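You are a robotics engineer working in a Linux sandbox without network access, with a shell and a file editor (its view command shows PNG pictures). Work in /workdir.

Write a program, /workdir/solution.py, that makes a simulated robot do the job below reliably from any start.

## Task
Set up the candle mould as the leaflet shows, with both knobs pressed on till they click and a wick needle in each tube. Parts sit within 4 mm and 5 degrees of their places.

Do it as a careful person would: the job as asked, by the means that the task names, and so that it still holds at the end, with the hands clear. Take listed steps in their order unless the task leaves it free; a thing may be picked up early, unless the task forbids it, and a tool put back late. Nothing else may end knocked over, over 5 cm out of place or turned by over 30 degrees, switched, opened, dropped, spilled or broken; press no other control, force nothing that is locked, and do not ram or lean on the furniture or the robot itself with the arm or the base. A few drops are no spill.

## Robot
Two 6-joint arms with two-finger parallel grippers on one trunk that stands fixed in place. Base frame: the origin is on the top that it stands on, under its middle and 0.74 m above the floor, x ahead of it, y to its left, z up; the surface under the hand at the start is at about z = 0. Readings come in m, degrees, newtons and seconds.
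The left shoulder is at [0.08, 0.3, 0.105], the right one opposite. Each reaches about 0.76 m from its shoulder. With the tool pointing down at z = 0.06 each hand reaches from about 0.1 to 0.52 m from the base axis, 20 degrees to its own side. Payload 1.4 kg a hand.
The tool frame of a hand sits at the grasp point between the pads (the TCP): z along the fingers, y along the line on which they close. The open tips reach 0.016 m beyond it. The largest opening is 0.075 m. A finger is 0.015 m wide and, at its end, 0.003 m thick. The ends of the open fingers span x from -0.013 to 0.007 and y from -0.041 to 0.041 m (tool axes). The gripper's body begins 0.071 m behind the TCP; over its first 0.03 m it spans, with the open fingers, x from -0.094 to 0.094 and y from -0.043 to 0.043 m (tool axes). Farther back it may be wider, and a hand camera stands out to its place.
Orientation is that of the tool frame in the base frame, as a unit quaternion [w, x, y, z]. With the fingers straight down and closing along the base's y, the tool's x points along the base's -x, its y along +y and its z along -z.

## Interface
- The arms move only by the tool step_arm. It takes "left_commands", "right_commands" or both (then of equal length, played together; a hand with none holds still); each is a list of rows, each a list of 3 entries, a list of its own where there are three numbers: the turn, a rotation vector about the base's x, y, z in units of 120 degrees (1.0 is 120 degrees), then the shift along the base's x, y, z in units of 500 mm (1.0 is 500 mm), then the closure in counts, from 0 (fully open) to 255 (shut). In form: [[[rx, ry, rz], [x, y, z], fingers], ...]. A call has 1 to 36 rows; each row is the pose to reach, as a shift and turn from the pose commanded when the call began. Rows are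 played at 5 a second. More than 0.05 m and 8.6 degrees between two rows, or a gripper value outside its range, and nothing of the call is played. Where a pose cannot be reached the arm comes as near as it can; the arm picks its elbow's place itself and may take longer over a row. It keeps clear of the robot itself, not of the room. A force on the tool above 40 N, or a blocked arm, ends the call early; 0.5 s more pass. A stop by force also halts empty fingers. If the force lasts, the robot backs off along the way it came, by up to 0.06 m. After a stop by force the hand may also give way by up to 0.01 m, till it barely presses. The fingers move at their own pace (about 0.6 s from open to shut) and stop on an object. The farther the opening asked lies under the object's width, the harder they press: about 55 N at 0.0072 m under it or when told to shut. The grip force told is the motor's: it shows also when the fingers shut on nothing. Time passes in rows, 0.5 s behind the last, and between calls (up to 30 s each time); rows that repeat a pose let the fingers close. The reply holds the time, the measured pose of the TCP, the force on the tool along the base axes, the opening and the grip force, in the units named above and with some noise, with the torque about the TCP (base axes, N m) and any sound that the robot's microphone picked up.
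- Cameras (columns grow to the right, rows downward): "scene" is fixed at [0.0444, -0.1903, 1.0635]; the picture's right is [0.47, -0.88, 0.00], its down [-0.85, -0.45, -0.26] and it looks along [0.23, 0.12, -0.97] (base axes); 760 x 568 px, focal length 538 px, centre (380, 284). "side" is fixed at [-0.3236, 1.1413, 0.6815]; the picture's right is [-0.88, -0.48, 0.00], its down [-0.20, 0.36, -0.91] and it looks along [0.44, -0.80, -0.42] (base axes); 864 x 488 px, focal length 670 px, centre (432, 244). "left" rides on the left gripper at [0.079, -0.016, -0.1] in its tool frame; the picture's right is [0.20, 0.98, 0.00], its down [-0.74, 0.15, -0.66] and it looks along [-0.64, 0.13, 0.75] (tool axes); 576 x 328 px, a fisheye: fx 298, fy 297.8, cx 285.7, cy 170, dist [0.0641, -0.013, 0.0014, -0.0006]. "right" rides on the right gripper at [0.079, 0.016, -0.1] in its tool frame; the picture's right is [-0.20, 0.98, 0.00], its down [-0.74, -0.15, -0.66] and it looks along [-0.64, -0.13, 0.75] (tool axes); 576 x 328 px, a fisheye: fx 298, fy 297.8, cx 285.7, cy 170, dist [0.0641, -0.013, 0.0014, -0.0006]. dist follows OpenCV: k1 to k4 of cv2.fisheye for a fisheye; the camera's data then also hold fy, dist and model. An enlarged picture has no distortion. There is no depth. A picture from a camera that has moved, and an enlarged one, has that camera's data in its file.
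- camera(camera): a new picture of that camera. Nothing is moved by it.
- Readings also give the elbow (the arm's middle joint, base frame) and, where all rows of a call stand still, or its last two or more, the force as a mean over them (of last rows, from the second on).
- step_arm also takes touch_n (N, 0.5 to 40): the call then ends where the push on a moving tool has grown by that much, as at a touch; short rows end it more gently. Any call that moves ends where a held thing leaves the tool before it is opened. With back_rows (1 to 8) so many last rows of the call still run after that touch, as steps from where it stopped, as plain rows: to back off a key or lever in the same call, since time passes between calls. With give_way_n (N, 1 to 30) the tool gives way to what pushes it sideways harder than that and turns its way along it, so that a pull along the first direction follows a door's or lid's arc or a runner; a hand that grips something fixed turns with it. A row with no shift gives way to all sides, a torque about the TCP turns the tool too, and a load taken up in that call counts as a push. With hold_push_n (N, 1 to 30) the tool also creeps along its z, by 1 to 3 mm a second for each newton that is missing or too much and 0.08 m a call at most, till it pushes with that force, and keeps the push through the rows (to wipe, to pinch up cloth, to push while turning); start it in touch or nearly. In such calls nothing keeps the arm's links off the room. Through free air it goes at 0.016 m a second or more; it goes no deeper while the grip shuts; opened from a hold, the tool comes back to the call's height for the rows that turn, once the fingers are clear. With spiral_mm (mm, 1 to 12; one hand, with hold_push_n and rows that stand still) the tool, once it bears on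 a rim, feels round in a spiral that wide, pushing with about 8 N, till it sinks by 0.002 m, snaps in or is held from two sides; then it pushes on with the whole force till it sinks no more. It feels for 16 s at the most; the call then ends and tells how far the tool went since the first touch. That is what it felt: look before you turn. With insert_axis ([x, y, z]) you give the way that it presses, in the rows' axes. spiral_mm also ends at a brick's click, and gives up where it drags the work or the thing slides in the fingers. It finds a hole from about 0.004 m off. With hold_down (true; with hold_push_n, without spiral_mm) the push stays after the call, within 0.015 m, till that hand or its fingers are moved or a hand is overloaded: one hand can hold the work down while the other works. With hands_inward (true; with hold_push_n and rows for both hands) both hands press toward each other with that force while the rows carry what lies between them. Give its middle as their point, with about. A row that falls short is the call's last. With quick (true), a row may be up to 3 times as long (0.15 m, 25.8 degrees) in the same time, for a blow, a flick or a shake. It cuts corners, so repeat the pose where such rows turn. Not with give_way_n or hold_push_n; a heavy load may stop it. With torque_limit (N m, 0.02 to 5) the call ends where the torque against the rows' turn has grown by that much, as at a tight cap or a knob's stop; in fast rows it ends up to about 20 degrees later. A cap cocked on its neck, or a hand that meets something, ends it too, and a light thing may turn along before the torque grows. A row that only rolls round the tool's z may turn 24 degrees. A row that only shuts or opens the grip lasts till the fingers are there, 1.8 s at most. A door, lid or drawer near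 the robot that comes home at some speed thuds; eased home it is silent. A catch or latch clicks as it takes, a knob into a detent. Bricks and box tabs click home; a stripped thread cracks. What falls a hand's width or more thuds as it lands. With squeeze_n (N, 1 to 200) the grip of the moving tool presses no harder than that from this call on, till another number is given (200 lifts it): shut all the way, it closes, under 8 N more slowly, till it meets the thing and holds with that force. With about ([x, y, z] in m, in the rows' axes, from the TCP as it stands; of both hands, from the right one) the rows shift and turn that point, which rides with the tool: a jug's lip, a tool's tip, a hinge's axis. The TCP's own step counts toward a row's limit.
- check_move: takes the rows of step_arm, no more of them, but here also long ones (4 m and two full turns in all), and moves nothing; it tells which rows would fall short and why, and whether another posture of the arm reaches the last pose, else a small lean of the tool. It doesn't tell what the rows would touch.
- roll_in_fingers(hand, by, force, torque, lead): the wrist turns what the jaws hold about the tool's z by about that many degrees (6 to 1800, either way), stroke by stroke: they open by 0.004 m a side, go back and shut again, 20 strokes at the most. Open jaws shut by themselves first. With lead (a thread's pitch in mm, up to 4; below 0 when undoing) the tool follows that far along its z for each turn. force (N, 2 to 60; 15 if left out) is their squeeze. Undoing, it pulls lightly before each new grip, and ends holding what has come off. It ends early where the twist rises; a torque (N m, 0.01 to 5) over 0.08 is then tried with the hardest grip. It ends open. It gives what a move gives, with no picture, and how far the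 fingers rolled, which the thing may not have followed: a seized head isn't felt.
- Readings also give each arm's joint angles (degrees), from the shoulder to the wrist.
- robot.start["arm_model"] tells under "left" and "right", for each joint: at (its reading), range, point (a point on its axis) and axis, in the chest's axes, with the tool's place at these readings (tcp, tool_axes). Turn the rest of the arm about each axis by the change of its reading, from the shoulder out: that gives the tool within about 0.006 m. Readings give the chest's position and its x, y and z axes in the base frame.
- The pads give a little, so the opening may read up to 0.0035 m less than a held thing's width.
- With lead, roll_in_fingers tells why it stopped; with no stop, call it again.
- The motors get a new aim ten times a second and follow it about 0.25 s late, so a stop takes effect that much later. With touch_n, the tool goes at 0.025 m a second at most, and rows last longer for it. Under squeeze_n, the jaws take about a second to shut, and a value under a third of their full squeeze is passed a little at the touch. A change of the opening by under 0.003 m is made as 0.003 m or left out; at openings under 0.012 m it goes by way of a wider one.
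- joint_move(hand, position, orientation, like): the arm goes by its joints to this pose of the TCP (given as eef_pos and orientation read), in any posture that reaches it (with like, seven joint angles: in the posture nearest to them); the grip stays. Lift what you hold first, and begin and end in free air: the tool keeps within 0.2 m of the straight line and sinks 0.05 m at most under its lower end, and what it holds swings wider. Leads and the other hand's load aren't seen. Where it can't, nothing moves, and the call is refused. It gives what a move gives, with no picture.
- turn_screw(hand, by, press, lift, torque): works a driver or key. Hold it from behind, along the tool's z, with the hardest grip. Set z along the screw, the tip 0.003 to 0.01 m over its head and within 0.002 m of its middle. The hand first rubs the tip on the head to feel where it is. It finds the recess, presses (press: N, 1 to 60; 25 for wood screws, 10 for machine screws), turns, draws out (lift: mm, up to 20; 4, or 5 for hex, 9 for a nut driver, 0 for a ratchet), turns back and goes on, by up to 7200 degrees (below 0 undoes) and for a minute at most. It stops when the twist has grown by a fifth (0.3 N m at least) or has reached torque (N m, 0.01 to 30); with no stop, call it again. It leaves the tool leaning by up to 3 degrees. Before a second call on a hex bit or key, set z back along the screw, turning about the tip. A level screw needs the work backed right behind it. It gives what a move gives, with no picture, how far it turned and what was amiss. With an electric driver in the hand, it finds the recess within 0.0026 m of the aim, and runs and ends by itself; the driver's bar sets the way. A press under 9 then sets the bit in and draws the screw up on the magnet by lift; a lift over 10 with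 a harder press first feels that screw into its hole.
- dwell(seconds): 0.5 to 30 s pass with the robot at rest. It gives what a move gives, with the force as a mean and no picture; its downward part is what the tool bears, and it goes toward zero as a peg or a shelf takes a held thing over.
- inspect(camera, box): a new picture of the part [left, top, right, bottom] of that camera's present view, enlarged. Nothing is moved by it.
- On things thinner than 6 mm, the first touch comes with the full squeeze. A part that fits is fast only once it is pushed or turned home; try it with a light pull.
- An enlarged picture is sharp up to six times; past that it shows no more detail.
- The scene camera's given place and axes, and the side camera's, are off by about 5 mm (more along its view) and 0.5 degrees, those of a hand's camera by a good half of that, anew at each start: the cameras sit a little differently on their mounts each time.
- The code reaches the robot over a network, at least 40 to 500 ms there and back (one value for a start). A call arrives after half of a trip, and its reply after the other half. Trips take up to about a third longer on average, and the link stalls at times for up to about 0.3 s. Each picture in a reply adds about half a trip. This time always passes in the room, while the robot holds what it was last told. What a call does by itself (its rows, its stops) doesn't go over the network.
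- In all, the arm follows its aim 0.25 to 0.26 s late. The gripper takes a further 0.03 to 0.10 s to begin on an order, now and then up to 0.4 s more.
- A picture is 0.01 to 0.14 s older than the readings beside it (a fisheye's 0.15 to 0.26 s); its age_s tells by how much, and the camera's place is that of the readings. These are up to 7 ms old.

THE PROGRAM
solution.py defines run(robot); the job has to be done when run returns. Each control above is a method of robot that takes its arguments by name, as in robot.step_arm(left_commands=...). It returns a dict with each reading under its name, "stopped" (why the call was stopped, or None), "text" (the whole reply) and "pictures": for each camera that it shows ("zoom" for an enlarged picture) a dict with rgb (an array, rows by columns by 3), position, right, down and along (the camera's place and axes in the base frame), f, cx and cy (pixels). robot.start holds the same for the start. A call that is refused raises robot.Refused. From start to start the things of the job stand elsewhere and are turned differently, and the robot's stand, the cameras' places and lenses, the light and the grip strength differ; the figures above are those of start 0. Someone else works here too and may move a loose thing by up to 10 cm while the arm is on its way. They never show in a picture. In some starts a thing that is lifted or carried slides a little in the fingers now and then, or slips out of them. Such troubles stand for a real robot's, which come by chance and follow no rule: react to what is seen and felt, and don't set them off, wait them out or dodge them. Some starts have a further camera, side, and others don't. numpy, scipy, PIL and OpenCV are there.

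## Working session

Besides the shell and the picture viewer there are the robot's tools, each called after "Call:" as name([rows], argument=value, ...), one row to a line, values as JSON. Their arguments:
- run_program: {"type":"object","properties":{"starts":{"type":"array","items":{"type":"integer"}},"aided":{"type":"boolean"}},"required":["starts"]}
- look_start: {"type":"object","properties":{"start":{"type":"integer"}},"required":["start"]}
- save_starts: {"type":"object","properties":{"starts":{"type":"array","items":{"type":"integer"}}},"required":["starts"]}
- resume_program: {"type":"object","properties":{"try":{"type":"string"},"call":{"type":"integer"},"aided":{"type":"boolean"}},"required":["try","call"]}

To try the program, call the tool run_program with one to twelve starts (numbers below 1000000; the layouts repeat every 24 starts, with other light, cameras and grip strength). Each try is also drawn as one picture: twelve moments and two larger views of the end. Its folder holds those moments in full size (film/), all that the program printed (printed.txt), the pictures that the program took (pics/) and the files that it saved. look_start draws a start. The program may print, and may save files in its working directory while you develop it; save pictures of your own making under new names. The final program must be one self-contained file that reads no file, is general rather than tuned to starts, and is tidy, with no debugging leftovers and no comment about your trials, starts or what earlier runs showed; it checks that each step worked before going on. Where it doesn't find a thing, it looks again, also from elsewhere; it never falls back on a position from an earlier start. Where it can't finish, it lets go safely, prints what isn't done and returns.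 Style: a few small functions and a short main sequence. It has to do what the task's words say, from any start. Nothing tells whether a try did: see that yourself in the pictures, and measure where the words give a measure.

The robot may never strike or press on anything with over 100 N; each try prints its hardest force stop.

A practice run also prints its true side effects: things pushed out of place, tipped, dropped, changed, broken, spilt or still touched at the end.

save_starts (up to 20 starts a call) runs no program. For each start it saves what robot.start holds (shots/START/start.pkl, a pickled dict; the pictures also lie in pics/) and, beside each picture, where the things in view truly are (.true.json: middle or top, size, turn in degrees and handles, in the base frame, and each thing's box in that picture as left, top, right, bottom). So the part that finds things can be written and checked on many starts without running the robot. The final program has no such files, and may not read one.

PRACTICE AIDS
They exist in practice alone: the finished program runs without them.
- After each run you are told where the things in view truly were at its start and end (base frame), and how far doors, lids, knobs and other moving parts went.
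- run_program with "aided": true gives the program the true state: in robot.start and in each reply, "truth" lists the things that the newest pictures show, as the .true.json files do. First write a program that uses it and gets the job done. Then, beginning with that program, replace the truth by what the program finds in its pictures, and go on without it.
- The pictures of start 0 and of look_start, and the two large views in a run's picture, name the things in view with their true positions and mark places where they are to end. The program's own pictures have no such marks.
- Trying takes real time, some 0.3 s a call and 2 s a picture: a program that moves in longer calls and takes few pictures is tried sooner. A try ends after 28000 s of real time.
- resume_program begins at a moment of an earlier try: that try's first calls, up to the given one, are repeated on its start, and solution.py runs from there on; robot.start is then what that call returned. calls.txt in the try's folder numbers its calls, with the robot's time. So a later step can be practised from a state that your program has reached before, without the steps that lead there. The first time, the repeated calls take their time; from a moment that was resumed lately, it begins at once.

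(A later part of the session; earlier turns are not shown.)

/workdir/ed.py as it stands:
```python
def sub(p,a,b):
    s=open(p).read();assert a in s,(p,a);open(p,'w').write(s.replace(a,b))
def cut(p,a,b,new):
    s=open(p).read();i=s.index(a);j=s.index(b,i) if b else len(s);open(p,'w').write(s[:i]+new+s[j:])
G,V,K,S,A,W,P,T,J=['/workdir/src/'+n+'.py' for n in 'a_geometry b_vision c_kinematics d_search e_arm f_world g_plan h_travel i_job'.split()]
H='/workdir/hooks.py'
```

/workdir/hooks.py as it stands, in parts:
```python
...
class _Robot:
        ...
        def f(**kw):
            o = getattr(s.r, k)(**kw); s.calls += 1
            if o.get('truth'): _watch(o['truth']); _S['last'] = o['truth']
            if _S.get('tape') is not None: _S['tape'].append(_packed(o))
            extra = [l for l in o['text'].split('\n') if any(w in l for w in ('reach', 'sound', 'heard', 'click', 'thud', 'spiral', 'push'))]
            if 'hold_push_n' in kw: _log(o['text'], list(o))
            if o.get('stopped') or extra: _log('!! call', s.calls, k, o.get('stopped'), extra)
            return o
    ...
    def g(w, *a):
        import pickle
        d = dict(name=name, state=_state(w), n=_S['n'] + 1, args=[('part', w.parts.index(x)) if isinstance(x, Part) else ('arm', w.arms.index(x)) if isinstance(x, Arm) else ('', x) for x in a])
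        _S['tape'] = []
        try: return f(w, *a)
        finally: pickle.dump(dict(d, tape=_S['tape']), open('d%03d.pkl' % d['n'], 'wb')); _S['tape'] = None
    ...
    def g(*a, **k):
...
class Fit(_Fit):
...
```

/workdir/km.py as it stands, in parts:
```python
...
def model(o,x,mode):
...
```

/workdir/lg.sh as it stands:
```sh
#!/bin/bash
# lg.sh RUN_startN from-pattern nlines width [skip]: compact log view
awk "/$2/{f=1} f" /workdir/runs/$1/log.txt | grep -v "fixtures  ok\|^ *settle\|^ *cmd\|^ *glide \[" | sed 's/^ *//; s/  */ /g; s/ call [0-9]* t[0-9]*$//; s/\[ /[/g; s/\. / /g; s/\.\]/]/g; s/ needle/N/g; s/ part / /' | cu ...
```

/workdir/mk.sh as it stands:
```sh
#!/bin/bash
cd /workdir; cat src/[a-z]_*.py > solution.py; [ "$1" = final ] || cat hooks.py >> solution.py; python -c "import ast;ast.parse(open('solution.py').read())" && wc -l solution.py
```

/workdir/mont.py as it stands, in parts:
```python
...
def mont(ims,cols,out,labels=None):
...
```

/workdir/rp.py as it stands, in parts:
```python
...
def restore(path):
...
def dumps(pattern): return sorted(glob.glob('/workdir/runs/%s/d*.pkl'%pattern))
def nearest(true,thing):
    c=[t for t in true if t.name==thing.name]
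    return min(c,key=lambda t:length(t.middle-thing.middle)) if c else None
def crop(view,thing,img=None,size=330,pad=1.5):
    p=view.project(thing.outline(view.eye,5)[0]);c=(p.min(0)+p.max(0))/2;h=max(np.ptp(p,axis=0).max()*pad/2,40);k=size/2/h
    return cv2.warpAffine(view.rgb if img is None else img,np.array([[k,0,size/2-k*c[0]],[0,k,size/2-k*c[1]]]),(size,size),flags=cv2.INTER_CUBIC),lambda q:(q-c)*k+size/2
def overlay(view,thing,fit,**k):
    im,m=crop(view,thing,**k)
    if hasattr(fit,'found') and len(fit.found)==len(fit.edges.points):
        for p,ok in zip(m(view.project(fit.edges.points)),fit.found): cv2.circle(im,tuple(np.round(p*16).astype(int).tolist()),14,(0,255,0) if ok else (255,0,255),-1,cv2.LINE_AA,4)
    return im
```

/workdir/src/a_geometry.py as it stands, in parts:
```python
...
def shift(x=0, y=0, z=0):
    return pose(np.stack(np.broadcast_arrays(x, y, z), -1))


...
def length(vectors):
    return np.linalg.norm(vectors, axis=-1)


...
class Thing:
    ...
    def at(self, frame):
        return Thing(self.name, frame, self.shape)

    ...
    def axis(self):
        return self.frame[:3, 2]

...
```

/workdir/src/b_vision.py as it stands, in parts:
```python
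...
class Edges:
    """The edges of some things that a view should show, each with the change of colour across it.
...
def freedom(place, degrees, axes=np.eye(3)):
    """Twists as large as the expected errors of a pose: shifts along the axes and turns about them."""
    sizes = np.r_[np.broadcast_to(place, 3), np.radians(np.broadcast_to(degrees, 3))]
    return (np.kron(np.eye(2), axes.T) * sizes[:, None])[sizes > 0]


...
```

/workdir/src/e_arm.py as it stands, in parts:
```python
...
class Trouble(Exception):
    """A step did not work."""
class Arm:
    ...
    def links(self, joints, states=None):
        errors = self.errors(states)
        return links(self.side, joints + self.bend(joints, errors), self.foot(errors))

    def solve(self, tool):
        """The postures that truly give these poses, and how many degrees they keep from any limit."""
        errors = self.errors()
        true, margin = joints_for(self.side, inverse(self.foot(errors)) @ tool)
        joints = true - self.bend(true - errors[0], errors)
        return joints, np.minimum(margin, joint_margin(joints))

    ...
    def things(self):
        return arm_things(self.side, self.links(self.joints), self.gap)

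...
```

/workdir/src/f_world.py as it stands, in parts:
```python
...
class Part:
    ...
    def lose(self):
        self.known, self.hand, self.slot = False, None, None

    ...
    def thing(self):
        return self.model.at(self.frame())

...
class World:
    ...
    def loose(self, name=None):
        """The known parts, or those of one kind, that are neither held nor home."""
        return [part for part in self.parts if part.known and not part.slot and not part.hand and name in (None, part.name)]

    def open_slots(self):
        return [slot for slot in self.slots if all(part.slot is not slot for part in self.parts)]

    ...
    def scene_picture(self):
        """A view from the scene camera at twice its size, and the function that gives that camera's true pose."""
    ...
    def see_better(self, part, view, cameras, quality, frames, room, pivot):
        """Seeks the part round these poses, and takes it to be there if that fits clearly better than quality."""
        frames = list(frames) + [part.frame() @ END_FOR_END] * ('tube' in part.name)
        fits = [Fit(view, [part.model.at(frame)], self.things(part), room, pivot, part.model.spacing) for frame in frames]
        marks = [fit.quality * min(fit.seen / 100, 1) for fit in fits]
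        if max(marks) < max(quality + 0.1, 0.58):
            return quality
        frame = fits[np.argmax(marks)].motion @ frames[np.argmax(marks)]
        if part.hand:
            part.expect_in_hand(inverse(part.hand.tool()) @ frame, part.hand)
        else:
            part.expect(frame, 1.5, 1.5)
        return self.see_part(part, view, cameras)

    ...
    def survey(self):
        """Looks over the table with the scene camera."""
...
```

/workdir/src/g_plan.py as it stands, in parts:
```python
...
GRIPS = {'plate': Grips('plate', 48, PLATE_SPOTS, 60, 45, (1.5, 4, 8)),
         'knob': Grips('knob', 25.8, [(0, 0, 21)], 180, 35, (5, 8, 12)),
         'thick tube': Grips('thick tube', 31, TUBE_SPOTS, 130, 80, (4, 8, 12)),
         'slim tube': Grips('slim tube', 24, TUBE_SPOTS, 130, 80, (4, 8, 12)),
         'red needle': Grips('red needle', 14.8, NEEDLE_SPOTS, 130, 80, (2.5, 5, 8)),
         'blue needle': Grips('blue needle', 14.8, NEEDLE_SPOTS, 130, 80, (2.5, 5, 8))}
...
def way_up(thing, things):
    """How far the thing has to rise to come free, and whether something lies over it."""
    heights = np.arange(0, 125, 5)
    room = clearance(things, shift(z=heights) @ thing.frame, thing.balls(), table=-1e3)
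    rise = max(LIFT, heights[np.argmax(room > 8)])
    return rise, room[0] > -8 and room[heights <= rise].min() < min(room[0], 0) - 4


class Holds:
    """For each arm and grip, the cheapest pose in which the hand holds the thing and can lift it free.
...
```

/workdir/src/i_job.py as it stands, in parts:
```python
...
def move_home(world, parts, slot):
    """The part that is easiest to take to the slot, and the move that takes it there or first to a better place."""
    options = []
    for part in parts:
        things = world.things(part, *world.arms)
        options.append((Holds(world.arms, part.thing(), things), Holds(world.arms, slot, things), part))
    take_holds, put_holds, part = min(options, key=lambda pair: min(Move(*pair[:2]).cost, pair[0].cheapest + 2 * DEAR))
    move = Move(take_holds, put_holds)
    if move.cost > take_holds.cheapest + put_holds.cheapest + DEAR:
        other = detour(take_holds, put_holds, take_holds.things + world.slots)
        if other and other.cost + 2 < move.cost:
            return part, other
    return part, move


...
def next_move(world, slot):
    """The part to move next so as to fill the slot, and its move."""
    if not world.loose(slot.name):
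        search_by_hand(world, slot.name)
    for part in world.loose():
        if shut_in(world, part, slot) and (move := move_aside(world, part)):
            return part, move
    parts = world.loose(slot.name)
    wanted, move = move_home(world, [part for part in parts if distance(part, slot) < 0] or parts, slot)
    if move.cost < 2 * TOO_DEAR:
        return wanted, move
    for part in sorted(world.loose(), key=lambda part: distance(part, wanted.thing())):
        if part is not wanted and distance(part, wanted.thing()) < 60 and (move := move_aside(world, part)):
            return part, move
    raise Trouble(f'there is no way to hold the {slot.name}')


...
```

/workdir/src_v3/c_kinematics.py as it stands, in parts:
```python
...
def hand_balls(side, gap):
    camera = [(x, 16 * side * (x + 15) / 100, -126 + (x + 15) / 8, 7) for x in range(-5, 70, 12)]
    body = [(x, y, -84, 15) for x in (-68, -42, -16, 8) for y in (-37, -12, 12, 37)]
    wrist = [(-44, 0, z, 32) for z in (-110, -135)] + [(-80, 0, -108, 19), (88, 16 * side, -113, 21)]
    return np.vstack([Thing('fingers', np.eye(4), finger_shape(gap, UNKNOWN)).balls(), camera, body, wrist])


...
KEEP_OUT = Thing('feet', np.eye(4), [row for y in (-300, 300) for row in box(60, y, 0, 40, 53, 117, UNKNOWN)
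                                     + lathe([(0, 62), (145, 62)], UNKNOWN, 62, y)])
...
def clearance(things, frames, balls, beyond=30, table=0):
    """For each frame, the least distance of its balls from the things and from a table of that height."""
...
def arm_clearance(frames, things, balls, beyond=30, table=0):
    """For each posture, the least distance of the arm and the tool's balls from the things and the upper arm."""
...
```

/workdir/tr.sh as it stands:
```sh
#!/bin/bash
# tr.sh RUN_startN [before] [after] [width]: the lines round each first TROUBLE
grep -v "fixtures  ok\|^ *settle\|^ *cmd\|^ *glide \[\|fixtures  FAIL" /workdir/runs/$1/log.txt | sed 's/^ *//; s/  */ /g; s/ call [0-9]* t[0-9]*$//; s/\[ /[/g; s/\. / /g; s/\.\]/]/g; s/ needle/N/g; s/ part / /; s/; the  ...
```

Call:
run_program(starts=[7,8,15,16,17,18,19,20], aided=true)

```text
start 7: the program ran to its end; ended at 1050 s after 734 calls; force stops 0; side effects: none; picture: runs/024_start7/film.png
truly, at the start (base frame, m): rack plate middle [0.176, 0.083, 0.014], turned 107.0 degrees; slim mould tube middle [0.308, 0.392, 0.067], turned -90.0 degrees; blue wick needle middle [0.346, -0.13, 0.062], turned -90.0 degrees; slim mould tube middle [0.308, 0.328, 0.067], turned -90.0 degrees; blue wick needle middle [0.346, -0.194, 0.062], turned -90.0 degrees; thick mould tube middle [0.231, 0.443, 0.016], turned -170.0 degrees; red wick needle middle [0.462, -0.055, 0.011], turned 45.0 degrees; thick mould tube middle [0.435, 0.082, 0.015], turned 140.0 degrees; red wick needle middle [0.52, 0.004, 0.011], turned -177.0 degrees; black knob middle [0.425, -0.281, 0.015], turned -16.0 degrees; black knob middle [0.145, -0.196, 0.015], turned 165.0 degrees; candle mould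 leaflet middle [0.633, 0.048, 0.133], turned -90.0 degrees
truly, at the end (base frame, m): rack plate middle [0.331, 0.101, 0.081], turned -90.0 degrees; slim mould tube middle [0.33, 0.031, 0.069], turned 177.0 degrees; blue wick needle middle [0.329, 0.169, 0.097], turned -2.0 degrees; slim mould tube middle [0.33, 0.169, 0.069], turned -121.0 degrees; blue wick needle middle [0.33, 0.031, 0.097], turned -71.0 degrees; thick mould tube middle [0.33, 0.124, 0.069], turned 45.0 degrees; red wick needle middle [0.329, 0.076, 0.097], turned 8.0 degrees; thick mould tube middle [0.33, 0.076, 0.069], turned 120.0 degrees; red wick needle middle [0.329, 0.124, 0.097], turned 20.0 degrees; black knob middle [0.33, -0.008, 0.102], turned 51.0 degrees; black knob middle [0.33, 0.208, 0.102], turned -8.0 degrees
The candle mould is set up.

start 8: the program ran to its end; ended at 1091 s after 830 calls; force stops 0; side effects: none; picture: runs/024_start8/film.png
truly, at the start (base frame, m): rack plate middle [0.175, 0.363, 0.006], turned 77.0 degrees; slim mould tube middle [0.308, 0.492, 0.067], turned -90.0 degrees; blue wick needle middle [0.346, -0.03, 0.062], turned -90.0 degrees; slim mould tube middle [0.308, 0.428, 0.067], turned -90.0 degrees; blue wick needle middle [0.346, -0.094, 0.062], turned -90.0 degrees; thick mould tube middle [0.294, 0.565, 0.016], turned -89.0 degrees; red wick needle middle [0.453, 0.233, 0.011], turned -28.0 degrees; thick mould tube middle [0.419, 0.354, 0.015], turned -26.0 degrees; red wick needle middle [0.239, 0.041, 0.011], turned 71.0 degrees; black knob middle [0.276, 0.181, 0.015], turned -94.0 degrees; black knob middle [0.434, 0.063, 0.015], turned -77.0 degrees
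truly, at the end (base frame, m): rack plate middle [0.331, 0.199, 0.081], turned 90.0 degrees; slim mould tube middle [0.33, 0.131, 0.069], turned -171.0 degrees; blue wick needle middle [0.33, 0.268, 0.097], turned -25.0 degrees; slim mould tube middle [0.33, 0.269, 0.069], turned -150.0 degrees; blue wick needle middle [0.329, 0.131, 0.097], turned -70.0 degrees; thick mould tube middle [0.33, 0.176, 0.069], turned 49.0 degrees; red wick needle middle [0.33, 0.224, 0.097], turned 109.0 degrees; thick mould tube middle [0.33, 0.224, 0.069], turned 15.0 degrees; red wick needle middle [0.33, 0.175, 0.097], turned 143.0 degrees; black knob middle [0.33, 0.092, 0.102], turned 157.0 degrees; black knob middle [0.33, 0.308, 0.102], turned -77.0 degrees
The candle mould is set up.

start 15: the program ran to its end; ended at 1272 s after 760 calls; force stops 0; side effects: none; picture: runs/024_start15/film.png
truly, at the start (base frame, m): rack plate middle [0.152, 0.23, 0.006], turned 93.0 degrees; slim mould tube middle [0.308, 0.342, 0.067], turned -90.0 degrees; blue wick needle middle [0.346, -0.18, 0.062], turned -90.0 degrees; slim mould tube middle [0.308, 0.278, 0.067], turned -90.0 degrees; blue wick needle middle [0.346, -0.244, 0.062], turned -90.0 degrees; thick mould tube middle [0.454, 0.436, 0.016], turned -140.0 degrees; red wick needle middle [0.598, -0.274, 0.011], turned -96.0 degrees; thick mould tube middle [0.31, 0.41, 0.016], turned -102.0 degrees; red wick needle middle [0.228, -0.268, 0.011], turned 24.0 degrees; black knob middle [0.475, -0.281, 0.015], turned -71.0 degrees; black knob middle [0.229, -0.119, 0.015], turned 140.0 degrees; candle mould leaflet middle [0.613, 0.081, 0.133], turned -102.0 degrees
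truly, at the end (base frame, m): rack plate middle [0.331, 0.051, 0.081], turned 90.0 degrees; slim mould tube middle [0.33, -0.019, 0.069], turned -161.0 degrees; blue wick needle middle [0.331, 0.119, 0.097], turned -106.0 degrees; slim mould tube middle [0.33, 0.119, 0.069], turned -158.0 degrees; blue wick needle middle [0.33, -0.019, 0.097], turned -67.0 degrees; thick mould tube middle [0.33, 0.026, 0.069], turned -145.0 degrees; red wick needle middle [0.33, 0.026, 0.097], turned 66.0 degrees; thick mould tube middle [0.33, 0.074, 0.069], turned -5.0 degrees; red wick needle middle [0.33, 0.073, 0.097], turned 98.0 degrees; black knob middle [0.33, -0.058, 0.102], turned -88.0 degrees; black knob middle [0.33, 0.158, 0.102], turned 143.0 degrees
the red needle is not seen where it was put
The candle mould is set up.

start 16: the program ran to its end; ended at 1430 s after 906 calls; force stops 0; side effects: none; picture: runs/024_start16/film.png
truly, at the start (base frame, m): rack plate middle [0.174, -0.031, 0.006], turned 103.0 degrees; slim mould tube middle [0.308, 0.392, 0.067], turned -90.0 degrees; blue wick needle middle [0.346, -0.13, 0.062], turned -90.0 degrees; slim mould tube middle [0.308, 0.328, 0.067], turned -90.0 degrees; blue wick needle middle [0.346, -0.194, 0.062], turned -90.0 degrees; thick mould tube middle [0.215, 0.304, 0.016], turned 118.0 degrees; red wick needle middle [0.374, 0.19, 0.02], turned 31.0 degrees; thick mould tube middle [0.462, 0.341, 0.015], turned -147.0 degrees; red wick needle middle [0.386, 0.041, 0.019], turned 71.0 degrees; black knob middle [0.271, -0.197, 0.015], turned -63.0 degrees; black knob middle [0.529, -0.065, 0.015], turned 51.0 degrees; candle mould leaflet middle [0.614, 0.194, 0.133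], turned -83.0 degrees
truly, at the end (base frame, m): rack plate middle [0.33, 0.1, 0.081], turned 90.0 degrees; slim mould tube middle [0.33, 0.031, 0.069], turned 84.0 degrees; blue wick needle middle [0.329, 0.168, 0.097], turned -11.0 degrees; slim mould tube middle [0.33, 0.169, 0.069], turned 142.0 degrees; blue wick needle middle [0.33, 0.031, 0.097], turned -58.0 degrees; thick mould tube middle [0.33, 0.076, 0.069], turned 66.0 degrees; red wick needle middle [0.33, 0.075, 0.097], turned 84.0 degrees; thick mould tube middle [0.33, 0.124, 0.069], turned -48.0 degrees; red wick needle middle [0.329, 0.124, 0.097], turned 81.0 degrees; black knob middle [0.33, 0.208, 0.102], turned -87.0 degrees; black knob middle [0.33, -0.008, 0.102], turned 56.0 degrees
the plate is not where it was
The candle mould is set up.

start 17: the program ran to its end; ended at 1065 s after 756 calls; force stops 0; side effects: none; picture: runs/024_start17/film.png
truly, at the start (base frame, m): rack plate middle [0.134, -0.065, 0.006], turned -95.0 degrees; slim mould tube middle [0.308, 0.442, 0.067], turned -90.0 degrees; blue wick needle middle [0.346, -0.08, 0.062], turned -90.0 degrees; slim mould tube middle [0.308, 0.378, 0.067], turned -90.0 degrees; blue wick needle middle [0.346, -0.144, 0.062], turned -90.0 degrees; thick mould tube middle [0.498, 0.458, 0.016], turned 19.0 degrees; red wick needle middle [0.273, -0.019, 0.015], turned -54.0 degrees; thick mould tube middle [0.275, 0.112, 0.015], turned 1.0 degrees; red wick needle middle [0.432, -0.248, 0.011], turned 103.0 degrees; black knob middle [0.512, -0.1, 0.015], turned 30.0 degrees; black knob middle [0.133, 0.145, 0.015], turned -62.0 degrees; candle mould leaflet middle [0.588, 0.171, 0.133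], turned -100.0 degrees
truly, at the end (base frame, m): rack plate middle [0.331, 0.149, 0.081], turned -90.0 degrees; slim mould tube middle [0.33, 0.081, 0.069], turned -165.0 degrees; blue wick needle middle [0.33, 0.219, 0.097], turned 0.0 degrees; slim mould tube middle [0.33, 0.219, 0.069], turned -144.0 degrees; blue wick needle middle [0.329, 0.08, 0.097], turned -48.0 degrees; thick mould tube middle [0.33, 0.174, 0.069], turned 59.0 degrees; red wick needle middle [0.329, 0.174, 0.097], turned 26.0 degrees; thick mould tube middle [0.33, 0.126, 0.069], turned 18.0 degrees; red wick needle middle [0.329, 0.126, 0.097], turned -72.0 degrees; black knob middle [0.33, 0.042, 0.102], turned 70.0 degrees; black knob middle [0.33, 0.258, 0.102], turned -122.0 degrees
the right arm stopped in row 7 (right hand): the held thing left the tool; the commanded pose is now the measured one
The candle mould is set up.

start 18: the program ran to its end; ended at 1191 s after 705 calls; force stops 0; side effects: none; picture: runs/024_start18/film.png
truly, at the start (base frame, m): rack plate middle [0.154, 0.157, 0.006], turned 89.0 degrees; slim mould tube middle [0.308, 0.392, 0.067], turned -90.0 degrees; blue wick needle middle [0.346, -0.13, 0.062], turned -90.0 degrees; slim mould tube middle [0.308, 0.328, 0.067], turned -90.0 degrees; blue wick needle middle [0.346, -0.194, 0.062], turned -90.0 degrees; thick mould tube middle [0.436, 0.46, 0.016], turned -139.0 degrees; red wick needle middle [0.065, -0.102, 0.011], turned -95.0 degrees; thick mould tube middle [0.415, 0.319, 0.059], turned 8.0 degrees; red wick needle middle [0.335, -0.049, 0.019], turned -43.0 degrees; black knob middle [0.199, -0.125, 0.015], turned -168.0 degrees; black knob middle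 [0.424, 0.083, 0.015], turned -148.0 degrees; candle mould leaflet middle [0.628, 0.083, 0.133], turned -98.0 degrees
truly, at the end (base frame, m): rack plate middle [0.33, 0.1, 0.081], turned -90.0 degrees; slim mould tube middle [0.33, 0.169, 0.069], turned -143.0 degrees; blue wick needle middle [0.33, 0.169, 0.097], turned -92.0 degrees; slim mould tube middle [0.33, 0.031, 0.069], turned -175.0 degrees; blue wick needle middle [0.329, 0.03, 0.097], turned -84.0 degrees; thick mould tube middle [0.33, 0.076, 0.069], turned 119.0 degrees; red wick needle middle [0.33, 0.123, 0.097], turned -169.0 degrees; thick mould tube middle [0.33, 0.124, 0.069], turned -55.0 degrees; red wick needle middle [0.33, 0.076, 0.097], turned 72.0 degrees; black knob middle [0.33, 0.208, 0.102], turned 173.0 degrees; black knob middle [0.33, -0.008, 0.102], turned -128.0 degrees
The candle mould is set up.

start 19: the program ran to its end; ended at 683 s after 357 calls; force stops 0; side effects: none; picture: runs/024_start19/film.png
truly, at the start (base frame, m): rack plate middle [0.228, 0.2, 0.018], turned -90.0 degrees; slim mould tube middle [0.308, 0.492, 0.067], turned -90.0 degrees; blue wick needle middle [0.346, -0.03, 0.062], turned -90.0 degrees; slim mould tube middle [0.308, 0.428, 0.067], turned -90.0 degrees; blue wick needle middle [0.346, -0.094, 0.062], turned -90.0 degrees; thick mould tube middle [0.205, 0.366, 0.016], turned -56.0 degrees; red wick needle middle [0.441, 0.119, 0.011], turned 128.0 degrees; thick mould tube middle [0.311, 0.57, 0.015], turned -61.0 degrees; red wick needle middle [0.255, -0.032, 0.011], turned -145.0 degrees; black knob middle [0.473, -0.048, 0.015], turned 170.0 degrees; black knob middle [0.318, -0.189, 0.015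], turned -122.0 degrees; candle mould leaflet middle [0.635, 0.248, 0.133], turned -96.0 degrees
truly, at the end (base frame, m): rack plate middle [0.331, 0.2, 0.081], turned 90.0 degrees; slim mould tube middle [0.308, 0.492, 0.067], turned -90.0 degrees; blue wick needle middle [0.346, -0.03, 0.062], turned -90.0 degrees; slim mould tube middle [0.308, 0.428, 0.067], turned -89.0 degrees; blue wick needle middle [0.346, -0.094, 0.062], turned -90.0 degrees; thick mould tube middle [0.205, 0.366, 0.016], turned -56.0 degrees; red wick needle middle [0.441, 0.119, 0.011], turned 128.0 degrees; thick mould tube middle [0.33, 0.224, 0.069], turned 119.0 degrees; red wick needle middle [0.255, -0.032, 0.011], turned -145.0 degrees; black knob middle [0.33, 0.092, 0.102], turned 148.0 degrees; black knob middle [0.33, 0.308, 0.102], turned -79.0 degrees
the thick tube does not sit right
there is no way to hold the thick tube
there is no way to hold the thick tube
there is no way to hold the thick tube
there is no way to hold the thick tube
there is no way to hold the thick tube
there is no way to hold the thick tube
there is no way to hold the thick tube
there is no way to hold the thick tube
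there is no way to hold the thick tube
Not in place: thick tube, thick tube, slim tube, slim tube, red needle, red needle, blue needle, blue needle

start 20: the program ran to its end; ended at 949 s after 758 calls; force stops 0; side effects: none; picture: runs/024_start20/film.png
truly, at the start (base frame, m): rack plate middle [0.435, 0.062, 0.006], turned 92.0 degrees; slim mould tube middle [0.308, 0.392, 0.067], turned -90.0 degrees; blue wick needle middle [0.346, -0.13, 0.062], turned -90.0 degrees; slim mould tube middle [0.308, 0.328, 0.067], turned -90.0 degrees; blue wick needle middle [0.346, -0.194, 0.062], turned -90.0 degrees; thick mould tube middle [0.438, 0.342, 0.016], turned 175.0 degrees; red wick needle middle [0.168, 0.091, 0.011], turned -6.0 degrees; thick mould tube middle [0.218, 0.232, 0.016], turned -12.0 degrees; red wick needle middle [0.236, -0.291, 0.011], turned 174.0 degrees; black knob middle [0.247, -0.157, 0.015], turned 3.0 degrees; black knob middle [0.523, -0.091, 0.015], turned -160.0 degrees; candle mould leaflet middle [0.625, 0.183, 0.133], turned -83.0 degrees
truly, at the end (base frame, m): rack plate middle [0.331, 0.101, 0.081], turned 90.0 degrees; slim mould tube middle [0.329, 0.03, 0.069], turned -135.0 degrees; blue wick needle middle [0.33, 0.169, 0.097], turned -46.0 degrees; slim mould tube middle [0.33, 0.169, 0.069], turned -173.0 degrees; blue wick needle middle [0.33, 0.03, 0.097], turned -65.0 degrees; thick mould tube middle [0.33, 0.076, 0.069], turned 89.0 degrees; red wick needle middle [0.33, 0.075, 0.097], turned 107.0 degrees; thick mould tube middle [0.33, 0.124, 0.069], turned 12.0 degrees; red wick needle middle [0.33, 0.124, 0.097], turned 169.0 degrees; black knob middle [0.33, 0.208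, 0.102], turned 43.0 degrees; black knob middle [0.33, -0.008, 0.102], turned -169.0 degrees
The candle mould is set up.
```

```bash
cd /workdir && ./lg.sh 024_start19 "carry  thick" 34 170; ./tr.sh 024_start16 4 6 170;  ./tr.sh 024_start17 3 1 170
```

```text
> carry thick tube[-18 370 15] move(left cost 4.5 lean -60 at [-9.4 0 109.7])to[-0 24 69]
> take thick tube[-18 370 15] move(left cost 4.5 lean -60 at [-9.4 0 109.7])to[-0 24 69]
v26 thick tube ok q0.82 len329 moved [0.1 0.3 1 ] [0.8 -1.4 -0.1] err [-0.2 0.2 1.2] true [-18 370 15] yaw -61.0 tilt 90
v27 thick tube ok q0.82 len273 moved [0.2 0.2 -0.4] [0.1 -0.1 0 ] err [0.1 0.4 0.7] true [-18 370 15] yaw -61.0 tilt 90
> put thick tube[-18 369 70] to[-0 24 69]
v28 thick tube ok q0.69 len206 moved [0.7 0.5 -0.1] [0.1 -0.1 -0.3] err [0.8 0.4 0.7] true [-18 370 69] yaw -61.0 tilt 90
> lower thick tube[-1 23 157]
v29 thick tube ok q0.71 len206 moved [0.2 1 1.6] [-0 0.2 0 ] err [-1.6 -0.2 0.9] true [0 23 158] yaw 119.0 tilt 3
> line_up thick tube[-2 23 159] 0 2
v30 thick tube ok q0.67 len205 moved [0.4 1 -0.4] [0.1 0.4 0 ] err [-2 -0.9 -1.2] true [1 25 150] yaw 120.0 tilt 1
v31 thick tube ok q0.67 len203 moved [0.5 1.1 -0.8] [0.1 0.5 0 ] err [-1.8 -0.7 -1.3] true [1 24 150] yaw 120.0 tilt 0
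> line_up thick tube[-1 23 149] 24 1
v32 thick tube ok q0.71 len210 moved [0.2 -0 1.4] [-0.7 0.2 0 ] err [-1.9 -1.1 1.2] true [1 23 128] yaw 120.0 tilt 0
v33 thick tube ok q0.68 len205 moved [0.6 0.9 -0.4] [0 0.3 0 ] err [-1.5 -0.6 -1.2] true [2 25 125] yaw 119.0 tilt 1
v34 thick tube ok q0.77 len206 moved [-0.1 0.6 1.4] [0 0.2 0 ] err [-1.6 -0.5 1.2] true [1 24 129] yaw 120.0 tilt 0
v35 thick tube ok q0.77 len206 moved [0.1 0.8 1.6] [-0 0.2 0 ] err [-1.8 -0.1 1.5] true [2 24 127] yaw 120.0 tilt 0
> slide_down left 118 4
glide held [0 0 -53.1] off [0.5 -0.5 9 ] [0.6 -0.8 -0.5] F [0.6 -1 -2.8] gap 30.2 lead 1.4 call 289
= True z 120.0
> release thick tube[1 24 71] to[-0 24 69]
v36 thick tube ok q0.80 len216 moved [0.5 0.1 0.5] [0.2 -0.6 0 ] err [-0.5 0.1 0.6] true [1 24 69] yaw 119.0 tilt 0
v36 thick tube ok q1.00 len96 moved [0.1 0 -0.1] [-0 -0 0] err [10.3 2.3 -7.9] true [1 24 69] yaw 119.0 tilt 0
TROUBLE the thick tube does not sit right
TROUBLE the thick tube does not sit right
> let_go left
> let_go right
> look_round
> survey
> move_home to[-0 24 69]
> detour
> let_go left
> let_go right
> look_round
> survey
> take plate[-156 -131 6] move(left cost 2.2 lean 10 at [-0 4.5 20.9])to[-0 0 81]
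** new place rack plate [161 -6 6] tilt 0 nearest old 28
** new place rack plate [131 55 6] tilt 0 nearest old 68
v16 plate FAIL q0.03 len1073 moved [0 0 0] [0 0 0] err [41.9 -86 0.3] true [-198 -45 6] yaw 103.0 tilt 0
TROUBLE the plate is not where it was
> let_go left
> let_go right
> look_round
> survey
v17 plate ok q1.00 len1251 moved [0 -0.1 0.2] [-0 -0.4 -0 ] err [-1.1 0.4 0.3] true [-198 -45 6] yaw 103.0 tilt 0
v17 thick tube ok q0.91 len394 moved [-0 -0 0.1] [0.1 0 0.1] err [0.1 -0.7 0.6] true [133 241 15] yaw -147.0 tilt 90
> put redN[102 -398 65] to[0 -24 97]
v67 redN ok q0.78 len421 moved [0.1 -2 0.5] [-0.6 0.7 2.5] err [0.1 0.1 -0.6] true [102 -399 66] yaw 106.0 tilt 81
!! call 554 step_arm stopped in row 7 (right hand): the held thing left the tool
TROUBLE the right arm stopped in row 7 (right hand): the held thing left the tool
> let_go left
```

```bash
cd /workdir && python - <<'E'
import sys;sys.path.insert(0,'/workdir')
from ed import *
cut(W,"        fits = [Fit(view, [part.model.at(frame)]","        if max(marks) <","""        others, spacing = self.things(part), part.model.spacing
        enough = max(100, 0.9 * spacing * Edges(view, [part.thing()], others, spacing).weight.sum())
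        fits = [Fit(view, [part.model.at(frame)], others, room, pivot, spacing) for frame in frames]
        marks = [fit.quality * min(fit.seen / enough, 1) for fit in fits]
""")
sub(J,"""    raise Trouble(f'there is no way to hold the {slot.name}')""","""    for part in parts:
        part.lose()
    raise Trouble(f'there is no way to hold the {slot.name}')""")
E
cat > /tmp/t5.py <<'E'
"""replay all hand looks of some runs; report the ones that end far from the truth"""
import sys;sys.path.insert(0,'/workdir')
from rp import *
from multiprocessing import Pool
def one(f):
    name,w,args,true=restore(f)
    if name=='scene_picture': return
    part=args[0] if name=='check_load' else args[1];p0=part.thing();r=getattr(w,name)(*args);t=nearest(true,part.thing())
    if t is None: return
    return f[14:-4],name,part.name,bool(part.slot),r,length(t.middle-p0.middle),length(t.middle-part.thing().middle),np.degrees(np.arccos(min(1,abs(t.axis@part.thing().axis))))
if __name__=='__main__':
    with Pool(2) as p: R=[r for r in p.map(one,sum([dumps(a) for a in sys.argv[1:]],[]),4) if r]
    print(len(R),np.percentile([r[6] for r in R],[50,90,99]))
    for r in R:
        if r[6]>4.5 or r[4] is False: print(*r[:5],'%.0f -> %.1f mm %.0f deg'%r[5:])
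E
export OMP_NUM_THREADS=1 OPENBLAS_NUM_THREADS=1; time timeout 570 python /tmp/t5.py '024_start19' '024_start15' '023_start0' '023_start3' '023_start9'
```

```text
370 [1.12 2.36 4.26]
024_start15/d064 check_load red needle False None 3 -> 4.9 mm 3 deg
024_start15/d066 check_load red needle False None 3 -> 4.9 mm 2 deg
024_start15/d079 confirm red needle True False 0 -> 0.0 mm 0 deg
023_start3/d080 confirm red needle True False 1 -> 1.0 mm 0 deg
real	2m17.403s
user	4m15.212s
sys	0m15.224s
```

```bash
cd /workdir && ./mk.sh; rm -rf runs/01[0-9]_* ; df -h /workdir | tail -1
```

```text
1848 solution.py
/dev/vda        252G  6.9G   75G   9% /
```

Call:
run_program(starts=[43,45,46,47,26,29,35,37], aided=true)

```text
start 43: the program ran to its end; ended at 990 s after 792 calls; force stops 0; side effects: none; picture: runs/025_start43/film.png
truly, at the start (base frame, m): rack plate middle [0.228, 0.2, 0.018], turned -90.0 degrees; slim mould tube middle [0.308, 0.492, 0.067], turned -90.0 degrees; blue wick needle middle [0.346, -0.03, 0.062], turned -90.0 degrees; slim mould tube middle [0.308, 0.428, 0.067], turned -90.0 degrees; blue wick needle middle [0.346, -0.094, 0.062], turned -90.0 degrees; thick mould tube middle [0.205, 0.366, 0.016], turned -56.0 degrees; red wick needle middle [0.441, 0.119, 0.011], turned 128.0 degrees; thick mould tube middle [0.311, 0.57, 0.015], turned -61.0 degrees; red wick needle middle [0.255, -0.032, 0.011], turned -145.0 degrees; black knob middle [0.473, -0.048, 0.015], turned 170.0 degrees; black knob middle [0.318, -0.189, 0.015], turned -122.0 degrees; candle mould leaflet middle [0.635, 0.248, 0.133], turned -96.0 degrees
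truly, at the end (base frame, m): rack plate middle [0.331, 0.2, 0.081], turned -90.0 degrees; slim mould tube middle [0.33, 0.131, 0.069], turned -168.0 degrees; blue wick needle middle [0.331, 0.131, 0.097], turned -61.0 degrees; slim mould tube middle [0.33, 0.269, 0.069], turned -153.0 degrees; blue wick needle middle [0.33, 0.268, 0.097], turned 1.0 degrees; thick mould tube middle [0.33, 0.176, 0.069], turned 116.0 degrees; red wick needle middle [0.33, 0.175, 0.097], turned 70.0 degrees; thick mould tube middle [0.33, 0.224, 0.069], turned 118.0 degrees; red wick needle middle [0.33, 0.224, 0.097], turned 96.0 degrees; black knob middle [0.33, 0.092, 0.102], turned 76.0 degrees; black knob middle [0.33, 0.308, 0.102], turned -133.0 degrees
The candle mould is set up.

start 45: the program ran to its end; ended at 1123 s after 828 calls; force stops 0; side effects: none; picture: runs/025_start45/film.png
truly, at the start (base frame, m): rack plate middle [0.204, 0.148, 0.018], turned -74.0 degrees; slim mould tube middle [0.308, 0.492, 0.067], turned -90.0 degrees; blue wick needle middle [0.346, -0.03, 0.062], turned -90.0 degrees; slim mould tube middle [0.308, 0.428, 0.067], turned -90.0 degrees; blue wick needle middle [0.346, -0.094, 0.062], turned -90.0 degrees; thick mould tube middle [0.447, 0.375, 0.015], turned 168.0 degrees; red wick needle middle [0.38, -0.188, 0.011], turned -92.0 degrees; thick mould tube middle [0.405, 0.358, 0.015], turned 162.0 degrees; red wick needle middle [0.129, -0.015, 0.011], turned 96.0 degrees; black knob middle [0.612, -0.009, 0.015], turned -140.0 degrees; black knob middle [0.416, 0.122, 0.015], turned -115.0 degrees; candle mould leaflet middle [0.612, 0.27, 0.133], turned -93.0 degrees
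truly, at the end (base frame, m): rack plate middle [0.331, 0.199, 0.081], turned 90.0 degrees; slim mould tube middle [0.329, 0.131, 0.069], turned -161.0 degrees; blue wick needle middle [0.33, 0.269, 0.097], turned -19.0 degrees; slim mould tube middle [0.33, 0.269, 0.069], turned -153.0 degrees; blue wick needle middle [0.33, 0.13, 0.097], turned -15.0 degrees; thick mould tube middle [0.33, 0.224, 0.069], turned 59.0 degrees; red wick needle middle [0.33, 0.176, 0.097], turned -26.0 degrees; thick mould tube middle [0.33, 0.176, 0.069], turned 70.0 degrees; red wick needle middle [0.33, 0.224, 0.097], turned 115.0 degrees; black knob middle [0.33, 0.092, 0.102], turned -161.0 degrees; black knob middle [0.33, 0.308, 0.102], turned -111.0 degrees
the right arm stopped in row 11 (right hand): the held thing left the tool; the commanded pose is now the measured one
The candle mould is set up.

start 46: the program ran to its end; ended at 1012 s after 834 calls; force stops 0; side effects: none; picture: runs/025_start46/film.png
truly, at the start (base frame, m): rack plate middle [0.422, 0.226, 0.006], turned 86.0 degrees; slim mould tube middle [0.308, 0.492, 0.067], turned -90.0 degrees; blue wick needle middle [0.346, -0.03, 0.062], turned -90.0 degrees; slim mould tube middle [0.308, 0.428, 0.067], turned -90.0 degrees; blue wick needle middle [0.346, -0.094, 0.062], turned -90.0 degrees; thick mould tube middle [0.228, 0.357, 0.016], turned 82.0 degrees; red wick needle middle [0.245, -0.214, 0.011], turned -167.0 degrees; thick mould tube middle [0.331, 0.56, 0.016], turned -108.0 degrees; red wick needle middle [0.551, -0.184, 0.011], turned 115.0 degrees; black knob middle [0.41, 0.061, 0.015], turned -48.0 degrees; black knob middle [0.288, 0.004, 0.015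], turned 150.0 degrees
truly, at the end (base frame, m): rack plate middle [0.331, 0.2, 0.081], turned 90.0 degrees; slim mould tube middle [0.33, 0.131, 0.069], turned 94.0 degrees; blue wick needle middle [0.33, 0.269, 0.097], turned -1.0 degrees; slim mould tube middle [0.33, 0.268, 0.069], turned -130.0 degrees; blue wick needle middle [0.33, 0.131, 0.097], turned -71.0 degrees; thick mould tube middle [0.33, 0.176, 0.069], turned 114.0 degrees; red wick needle middle [0.33, 0.224, 0.097], turned 144.0 degrees; thick mould tube middle [0.33, 0.224, 0.069], turned 31.0 degrees; red wick needle middle [0.33, 0.176, 0.097], turned 177.0 degrees; black knob middle [0.33, 0.308, 0.102], turned -87.0 degrees; black knob middle [0.33, 0.092, 0.102], turned 155.0 degrees
the left arm fell short
The candle mould is set up.

start 47: the program ran to its end; ended at 648 s after 333 calls; force stops 0; side effects: none; picture: runs/025_start47/film.png
truly, at the start (base frame, m): rack plate middle [0.418, 0.315, 0.011], turned -75.0 degrees; slim mould tube middle [0.308, 0.592, 0.067], turned -90.0 degrees; blue wick needle middle [0.346, 0.07, 0.062], turned -90.0 degrees; slim mould tube middle [0.303, 0.533, 0.065], turned -107.0 degrees; blue wick needle middle [0.346, 0.006, 0.062], turned -90.0 degrees; thick mould tube middle [0.442, 0.539, 0.016], turned 35.0 degrees; red wick needle middle [0.178, -0.063, 0.011], turned -45.0 degrees; thick mould tube middle [0.137, 0.397, 0.016], turned 24.0 degrees; red wick needle middle [0.488, -0.086, 0.011], turned -31.0 degrees; black knob middle [0.202, 0.197, 0.015], turned -109.0 degrees; black knob middle [0.146, 0.076, 0.015], turned -101.0 degrees
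truly, at the end (base frame, m): rack plate middle [0.33, 0.301, 0.081], turned -90.0 degrees; slim mould tube middle [0.308, 0.592, 0.067], turned -90.0 degrees; blue wick needle middle [0.346, 0.07, 0.062], turned -90.0 degrees; slim mould tube middle [0.303, 0.533, 0.065], turned -107.0 degrees; blue wick needle middle [0.346, 0.006, 0.062], turned -90.0 degrees; thick mould tube middle [0.33, 0.324, 0.069], turned 27.0 degrees; red wick needle middle [0.178, -0.063, 0.011], turned -45.0 degrees; thick mould tube middle [0.137, 0.397, 0.016], turned 24.0 degrees; red wick needle middle [0.488, -0.086, 0.011], turned -31.0 degrees; black knob middle [0.33, 0.408, 0.102], turned -169.0 degrees; black knob middle [0.33, 0.192, 0.102], turned -8.0 degrees
there is no way to hold the thick tube
there is no way to hold the thick tube
there is no way to hold the thick tube
there is no way to hold the thick tube
there is no way to hold the thick tube
there is no way to hold the thick tube
there is no way to hold the thick tube
there is no way to hold the thick tube
there is no way to hold the thick tube
there is no way to hold the thick tube
Not in place: thick tube, slim tube, slim tube, red needle, red needle, blue needle, blue needle

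start 26: the program ran to its end; ended at 1059 s after 784 calls; force stops 0; side effects: none; picture: runs/025_start26/film.png
truly, at the start (base frame, m): rack plate middle [0.184, 0.064, 0.013], turned 123.0 degrees; slim mould tube middle [0.308, 0.392, 0.067], turned -90.0 degrees; blue wick needle middle [0.346, -0.13, 0.062], turned -90.0 degrees; slim mould tube middle [0.308, 0.328, 0.067], turned -90.0 degrees; blue wick needle middle [0.346, -0.194, 0.062], turned -90.0 degrees; thick mould tube middle [0.314, 0.469, 0.016], turned 108.0 degrees; red wick needle middle [0.09, -0.104, 0.011], turned -108.0 degrees; thick mould tube middle [0.471, 0.166, 0.015], turned 70.0 degrees; red wick needle middle [0.368, -0.273, 0.011], turned -130.0 degrees; black knob middle [0.421, -0.015, 0.015], turned -132.0 degrees; black knob middle [0.42, 0.041, 0.015], turned -102.0 degrees; candle mould leaflet middle [0.599, 0.008, 0.133], turned -101.0 degrees
truly, at the end (base frame, m): rack plate middle [0.331, 0.101, 0.081], turned 90.0 degrees; slim mould tube middle [0.33, 0.031, 0.069], turned 179.0 degrees; blue wick needle middle [0.33, 0.168, 0.097], turned -2.0 degrees; slim mould tube middle [0.33, 0.168, 0.069], turned -165.0 degrees; blue wick needle middle [0.33, 0.031, 0.097], turned -68.0 degrees; thick mould tube middle [0.33, 0.124, 0.069], turned 95.0 degrees; red wick needle middle [0.329, 0.124, 0.097], turned 108.0 degrees; thick mould tube middle [0.33, 0.076, 0.069], turned 167.0 degrees; red wick needle middle [0.329, 0.076, 0.097], turned 84.0 degrees; black knob middle [0.33, -0.008, 0.102], turned 134.0 degrees; black knob middle [0.33, 0.208, 0.102], turned -107.0 degrees
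the thick tube is not where it was
the red needle is not seen where it was put
The candle mould is set up.

start 29: the program ran to its end; ended at 1287 s after 1020 calls; force stops 0; side effects: none; picture: runs/025_start29/film.png
truly, at the start (base frame, m): rack plate middle [0.175, 0.156, 0.013], turned 94.0 degrees; slim mould tube middle [0.308, 0.392, 0.067], turned -90.0 degrees; blue wick needle middle [0.346, -0.13, 0.062], turned -90.0 degrees; slim mould tube middle [0.308, 0.328, 0.067], turned -90.0 degrees; blue wick needle middle [0.346, -0.194, 0.062], turned -90.0 degrees; thick mould tube middle [0.27, 0.137, 0.025], turned -28.0 degrees; red wick needle middle [0.274, -0.301, 0.011], turned 102.0 degrees; thick mould tube middle [0.404, 0.275, 0.015], turned -82.0 degrees; red wick needle middle [0.426, -0.013, 0.011], turned -166.0 degrees; black knob middle [0.394, 0.179, 0.015], turned 126.0 degrees; black knob middle [0.167, -0.056, 0.015], turned 101.0 degrees; candle mould leaflet middle [0.618, 0.087, 0.133], turned -87.0 degrees
truly, at the end (base frame, m): rack plate middle [0.33, 0.1, 0.081], turned -90.0 degrees; slim mould tube middle [0.33, 0.031, 0.069], turned -180.0 degrees; blue wick needle middle [0.33, 0.168, 0.097], turned -4.0 degrees; slim mould tube middle [0.33, 0.169, 0.069], turned 138.0 degrees; blue wick needle middle [0.329, 0.031, 0.097], turned -76.0 degrees; thick mould tube middle [0.33, 0.076, 0.069], turned -59.0 degrees; red wick needle middle [0.33, 0.123, 0.097], turned 98.0 degrees; thick mould tube middle [0.33, 0.124, 0.069], turned 92.0 degrees; red wick needle middle [0.33, 0.076, 0.097], turned 119.0 degrees; black knob middle [0.33, -0.008, 0.102], turned 135.0 degrees; black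 knob middle [0.33, 0.208, 0.102], turned 16.0 degrees
the right arm stopped in row 1 (right hand): the held thing left the tool; the commanded pose is now the measured one
the thick tube does not sit right
the thick tube does not lie as planned
the red needle does not sit right
The candle mould is set up.

start 35: the program ran to its end; ended at 1403 s after 928 calls; force stops 0; side effects: none; picture: runs/025_start35/film.png
truly, at the start (base frame, m): rack plate middle [0.183, 0.48, 0.006], turned 117.0 degrees; slim mould tube middle [0.308, 0.492, 0.067], turned -90.0 degrees; blue wick needle middle [0.346, -0.03, 0.062], turned -90.0 degrees; slim mould tube middle [0.308, 0.428, 0.067], turned -90.0 degrees; blue wick needle middle [0.346, -0.094, 0.062], turned -90.0 degrees; thick mould tube middle [0.475, 0.412, 0.015], turned -11.0 degrees; red wick needle middle [0.208, -0.211, 0.011], turned -60.0 degrees; thick mould tube middle [0.471, 0.062, 0.016], turned 86.0 degrees; red wick needle middle [0.2, -0.009, 0.011], turned -73.0 degrees; black knob middle [0.428, 0.127, 0.015], turned -104.0 degrees; black knob middle [0.245, 0.055, 0.015], turned 159.0 degrees
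truly, at the end (base frame, m): rack plate middle [0.331, 0.199, 0.081], turned 90.0 degrees; slim mould tube middle [0.33, 0.131, 0.069], turned 134.0 degrees; blue wick needle middle [0.33, 0.269, 0.097], turned -129.0 degrees; slim mould tube middle [0.33, 0.269, 0.069], turned 176.0 degrees; blue wick needle middle [0.329, 0.131, 0.097], turned -18.0 degrees; thick mould tube middle [0.33, 0.224, 0.069], turned -45.0 degrees; red wick needle middle [0.33, 0.175, 0.097], turned -167.0 degrees; thick mould tube middle [0.33, 0.176, 0.069], turned 99.0 degrees; red wick needle middle [0.329, 0.224, 0.097], turned 116.0 degrees; black knob middle [0.33, 0.308, 0.102], turned -109.0 degrees; black knob middle [0.33, 0.092, 0.102], turned -89.0 degrees
the thick tube does not sit right
The candle mould is set up.

start 37: the program ran to its end; ended at 955 s after 764 calls; force stops 0; side effects: none; picture: runs/025_start37/film.png
truly, at the start (base frame, m): rack plate middle [0.415, 0.139, 0.006], turned 90.0 degrees; slim mould tube middle [0.258, 0.442, 0.067], turned -90.0 degrees; blue wick needle middle [0.296, -0.08, 0.062], turned -90.0 degrees; slim mould tube middle [0.258, 0.378, 0.067], turned -90.0 degrees; blue wick needle middle [0.296, -0.144, 0.062], turned -90.0 degrees; thick mould tube middle [0.223, 0.321, 0.015], turned 91.0 degrees; red wick needle middle [0.246, -0.237, 0.011], turned -119.0 degrees; thick mould tube middle [0.178, 0.453, 0.016], turned -165.0 degrees; red wick needle middle [0.496, -0.174, 0.011], turned 146.0 degrees; black knob middle [0.156, 0.007, 0.015], turned 74.0 degrees; black knob middle [0.157, -0.15, 0.015], turned -68.0 degrees; candle mould leaflet middle [0.577, 0.164, 0.133], turned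 -89.0 degrees
truly, at the end (base frame, m): rack plate middle [0.28, 0.15, 0.081], turned 90.0 degrees; slim mould tube middle [0.28, 0.219, 0.069], turned 117.0 degrees; blue wick needle middle [0.28, 0.218, 0.097], turned 15.0 degrees; slim mould tube middle [0.281, 0.08, 0.069], turned -161.0 degrees; blue wick needle middle [0.28, 0.081, 0.097], turned -102.0 degrees; thick mould tube middle [0.28, 0.126, 0.069], turned 103.0 degrees; red wick needle middle [0.279, 0.173, 0.097], turned 94.0 degrees; thick mould tube middle [0.28, 0.174, 0.069], turned 88.0 degrees; red wick needle middle [0.279, 0.126, 0.097], turned 141.0 degrees; black knob middle [0.28, 0.258, 0.102], turned -125.0 degrees; black knob middle [0.28, 0.042, 0.102], turned -97.0 degrees
the plate is not where it was
The candle mould is set up.
```

```bash
cd /workdir && grep "thick tube" runs/025_start47/log.txt | grep -v "^ *>" | sed -n '1,3p;$p' | cut -c1-190; cat > /tmp/t47.py <<'E'
import sys;sys.path.insert(0,'/workdir')
from rp import *
name,w,args,true=restore(dumps('025_start47')[-1])
w.robot.tape=w.robot.tape*2
w.survey()
view,cam=w.scene_picture();view.frame=cam(w.belief.mean)
p=w.loose('thick tube')[0];th=p.thing();print(th.middle,th.axis)
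c=crop(view,th,size=600,pad=3.6)[0];c2=overlay(view,th,Fit(view,[th],w.things(p),freedom(1,1),th.middle),size=600,pad=1.6)
mont([c,c2],2,'/workdir/pics/v.png',['scene','fit'])
things=w.things(p,*w.arms);H=Holds(w.arms,th,things);Pp=Holds(w.arms,w.open_slots()[0],things);g=GRIPS['thick tube']
print(way_up(th,things))
for k in np.argsort((H.costs+g.costs).min(0))[:8]:
    G=g.tools[k];a=H.costs[:,k].argmin();arm=w.arms[a];t=H.tools[a,k];j,m=arm.solve(shift(z=np.linspace(0,55,4))@t);fr=arm.links(j);b=hand_balls(arm.side,39)
    print('%.0f'%np.degrees(np.arctan2(-G[:2,2].sum(),-G[2,2])),G[:3,3],a,'%.0f m%.0f'%(H.costs[a,k],m.min()),'%.0f'%arm_clearance(fr,[],b).min(),{o.name:round(clearance([o],fr[6],b,30,-1e3).min()) for o in things+[KEEP_OUT] if clearance([o],fr[6],b,30,-1e3).min()<12},'y.z %.2f'%t[2,1],Pp.costs[:,k])
E
OMP_NUM_THREADS=1 python /tmp/t47.py
```

```text
    v1 part thick tube ok q0.98 len336 moved [ 0.1  0.  -0.2] [-0.1 -0.1 -0.1] err [-2.7  2.2 -0.7] true [115.5 236.5  16. ] yaw 35.0 tilt 90
    v1 part thick tube ok q0.83 len170 moved [ 0.2 -0.  -0.1] [-0.1 -0.2 -0. ] err [ 167.4 -374.    -0.6] true [115.5 236.5  16. ] yaw 35.0 tilt 90
    v27 part thick tube ok q0.97 len356 moved [ 0.7 -0.2  1.7] [0.8 0.6 0. ] err [-2.1  2.   1. ] true [115.5 236.5  16. ] yaw 35.0 tilt 90
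    v44 part thick tube ok q0.83 len167 moved [ 0.2 -0.  -0.1] [-0.  -0.2 -0. ] err [ 280.3 -158.9  -53.6] true [ 3.5 21.5 69. ] yaw 27.0 tilt 0
[619.98 160.35  15.41] [ 0.98 -0.21  0.  ]
(55, np.False_)
130 [ 1.78  0.   97.9 ] 0 32 m3 -6 {'leaflet': -5} y.z 0.50 [inf inf]
130 [ 4.84  0.   95.33] 0 43 m4 -4 {'leaflet': -8} y.z 0.50 [inf inf]
130 [ 7.91  0.   92.75] 0 57 m5 -1 {'leaflet': -12} y.z 0.50 [inf inf]
130 [ 7.91  0.   70.75] 0 60 m21 -1 {'leaflet': -13} y.z 0.50 [inf inf]
130 [ 4.84  0.   48.33] 0 61 m33 -4 {'leaflet': -13} y.z 0.50 [inf inf]
130 [ 1.78  0.   75.9 ] 0 70 m19 -6 {'leaflet': -15} y.z 0.50 [inf inf]
130 [ 1.78  0.   50.9 ] 0 71 m32 -7 {'leaflet': -15} y.z 0.50 [inf inf]
130 [ 4.84  0.   73.33] 0 72 m20 -4 {'leaflet': -15} y.z 0.50 [inf inf]
```

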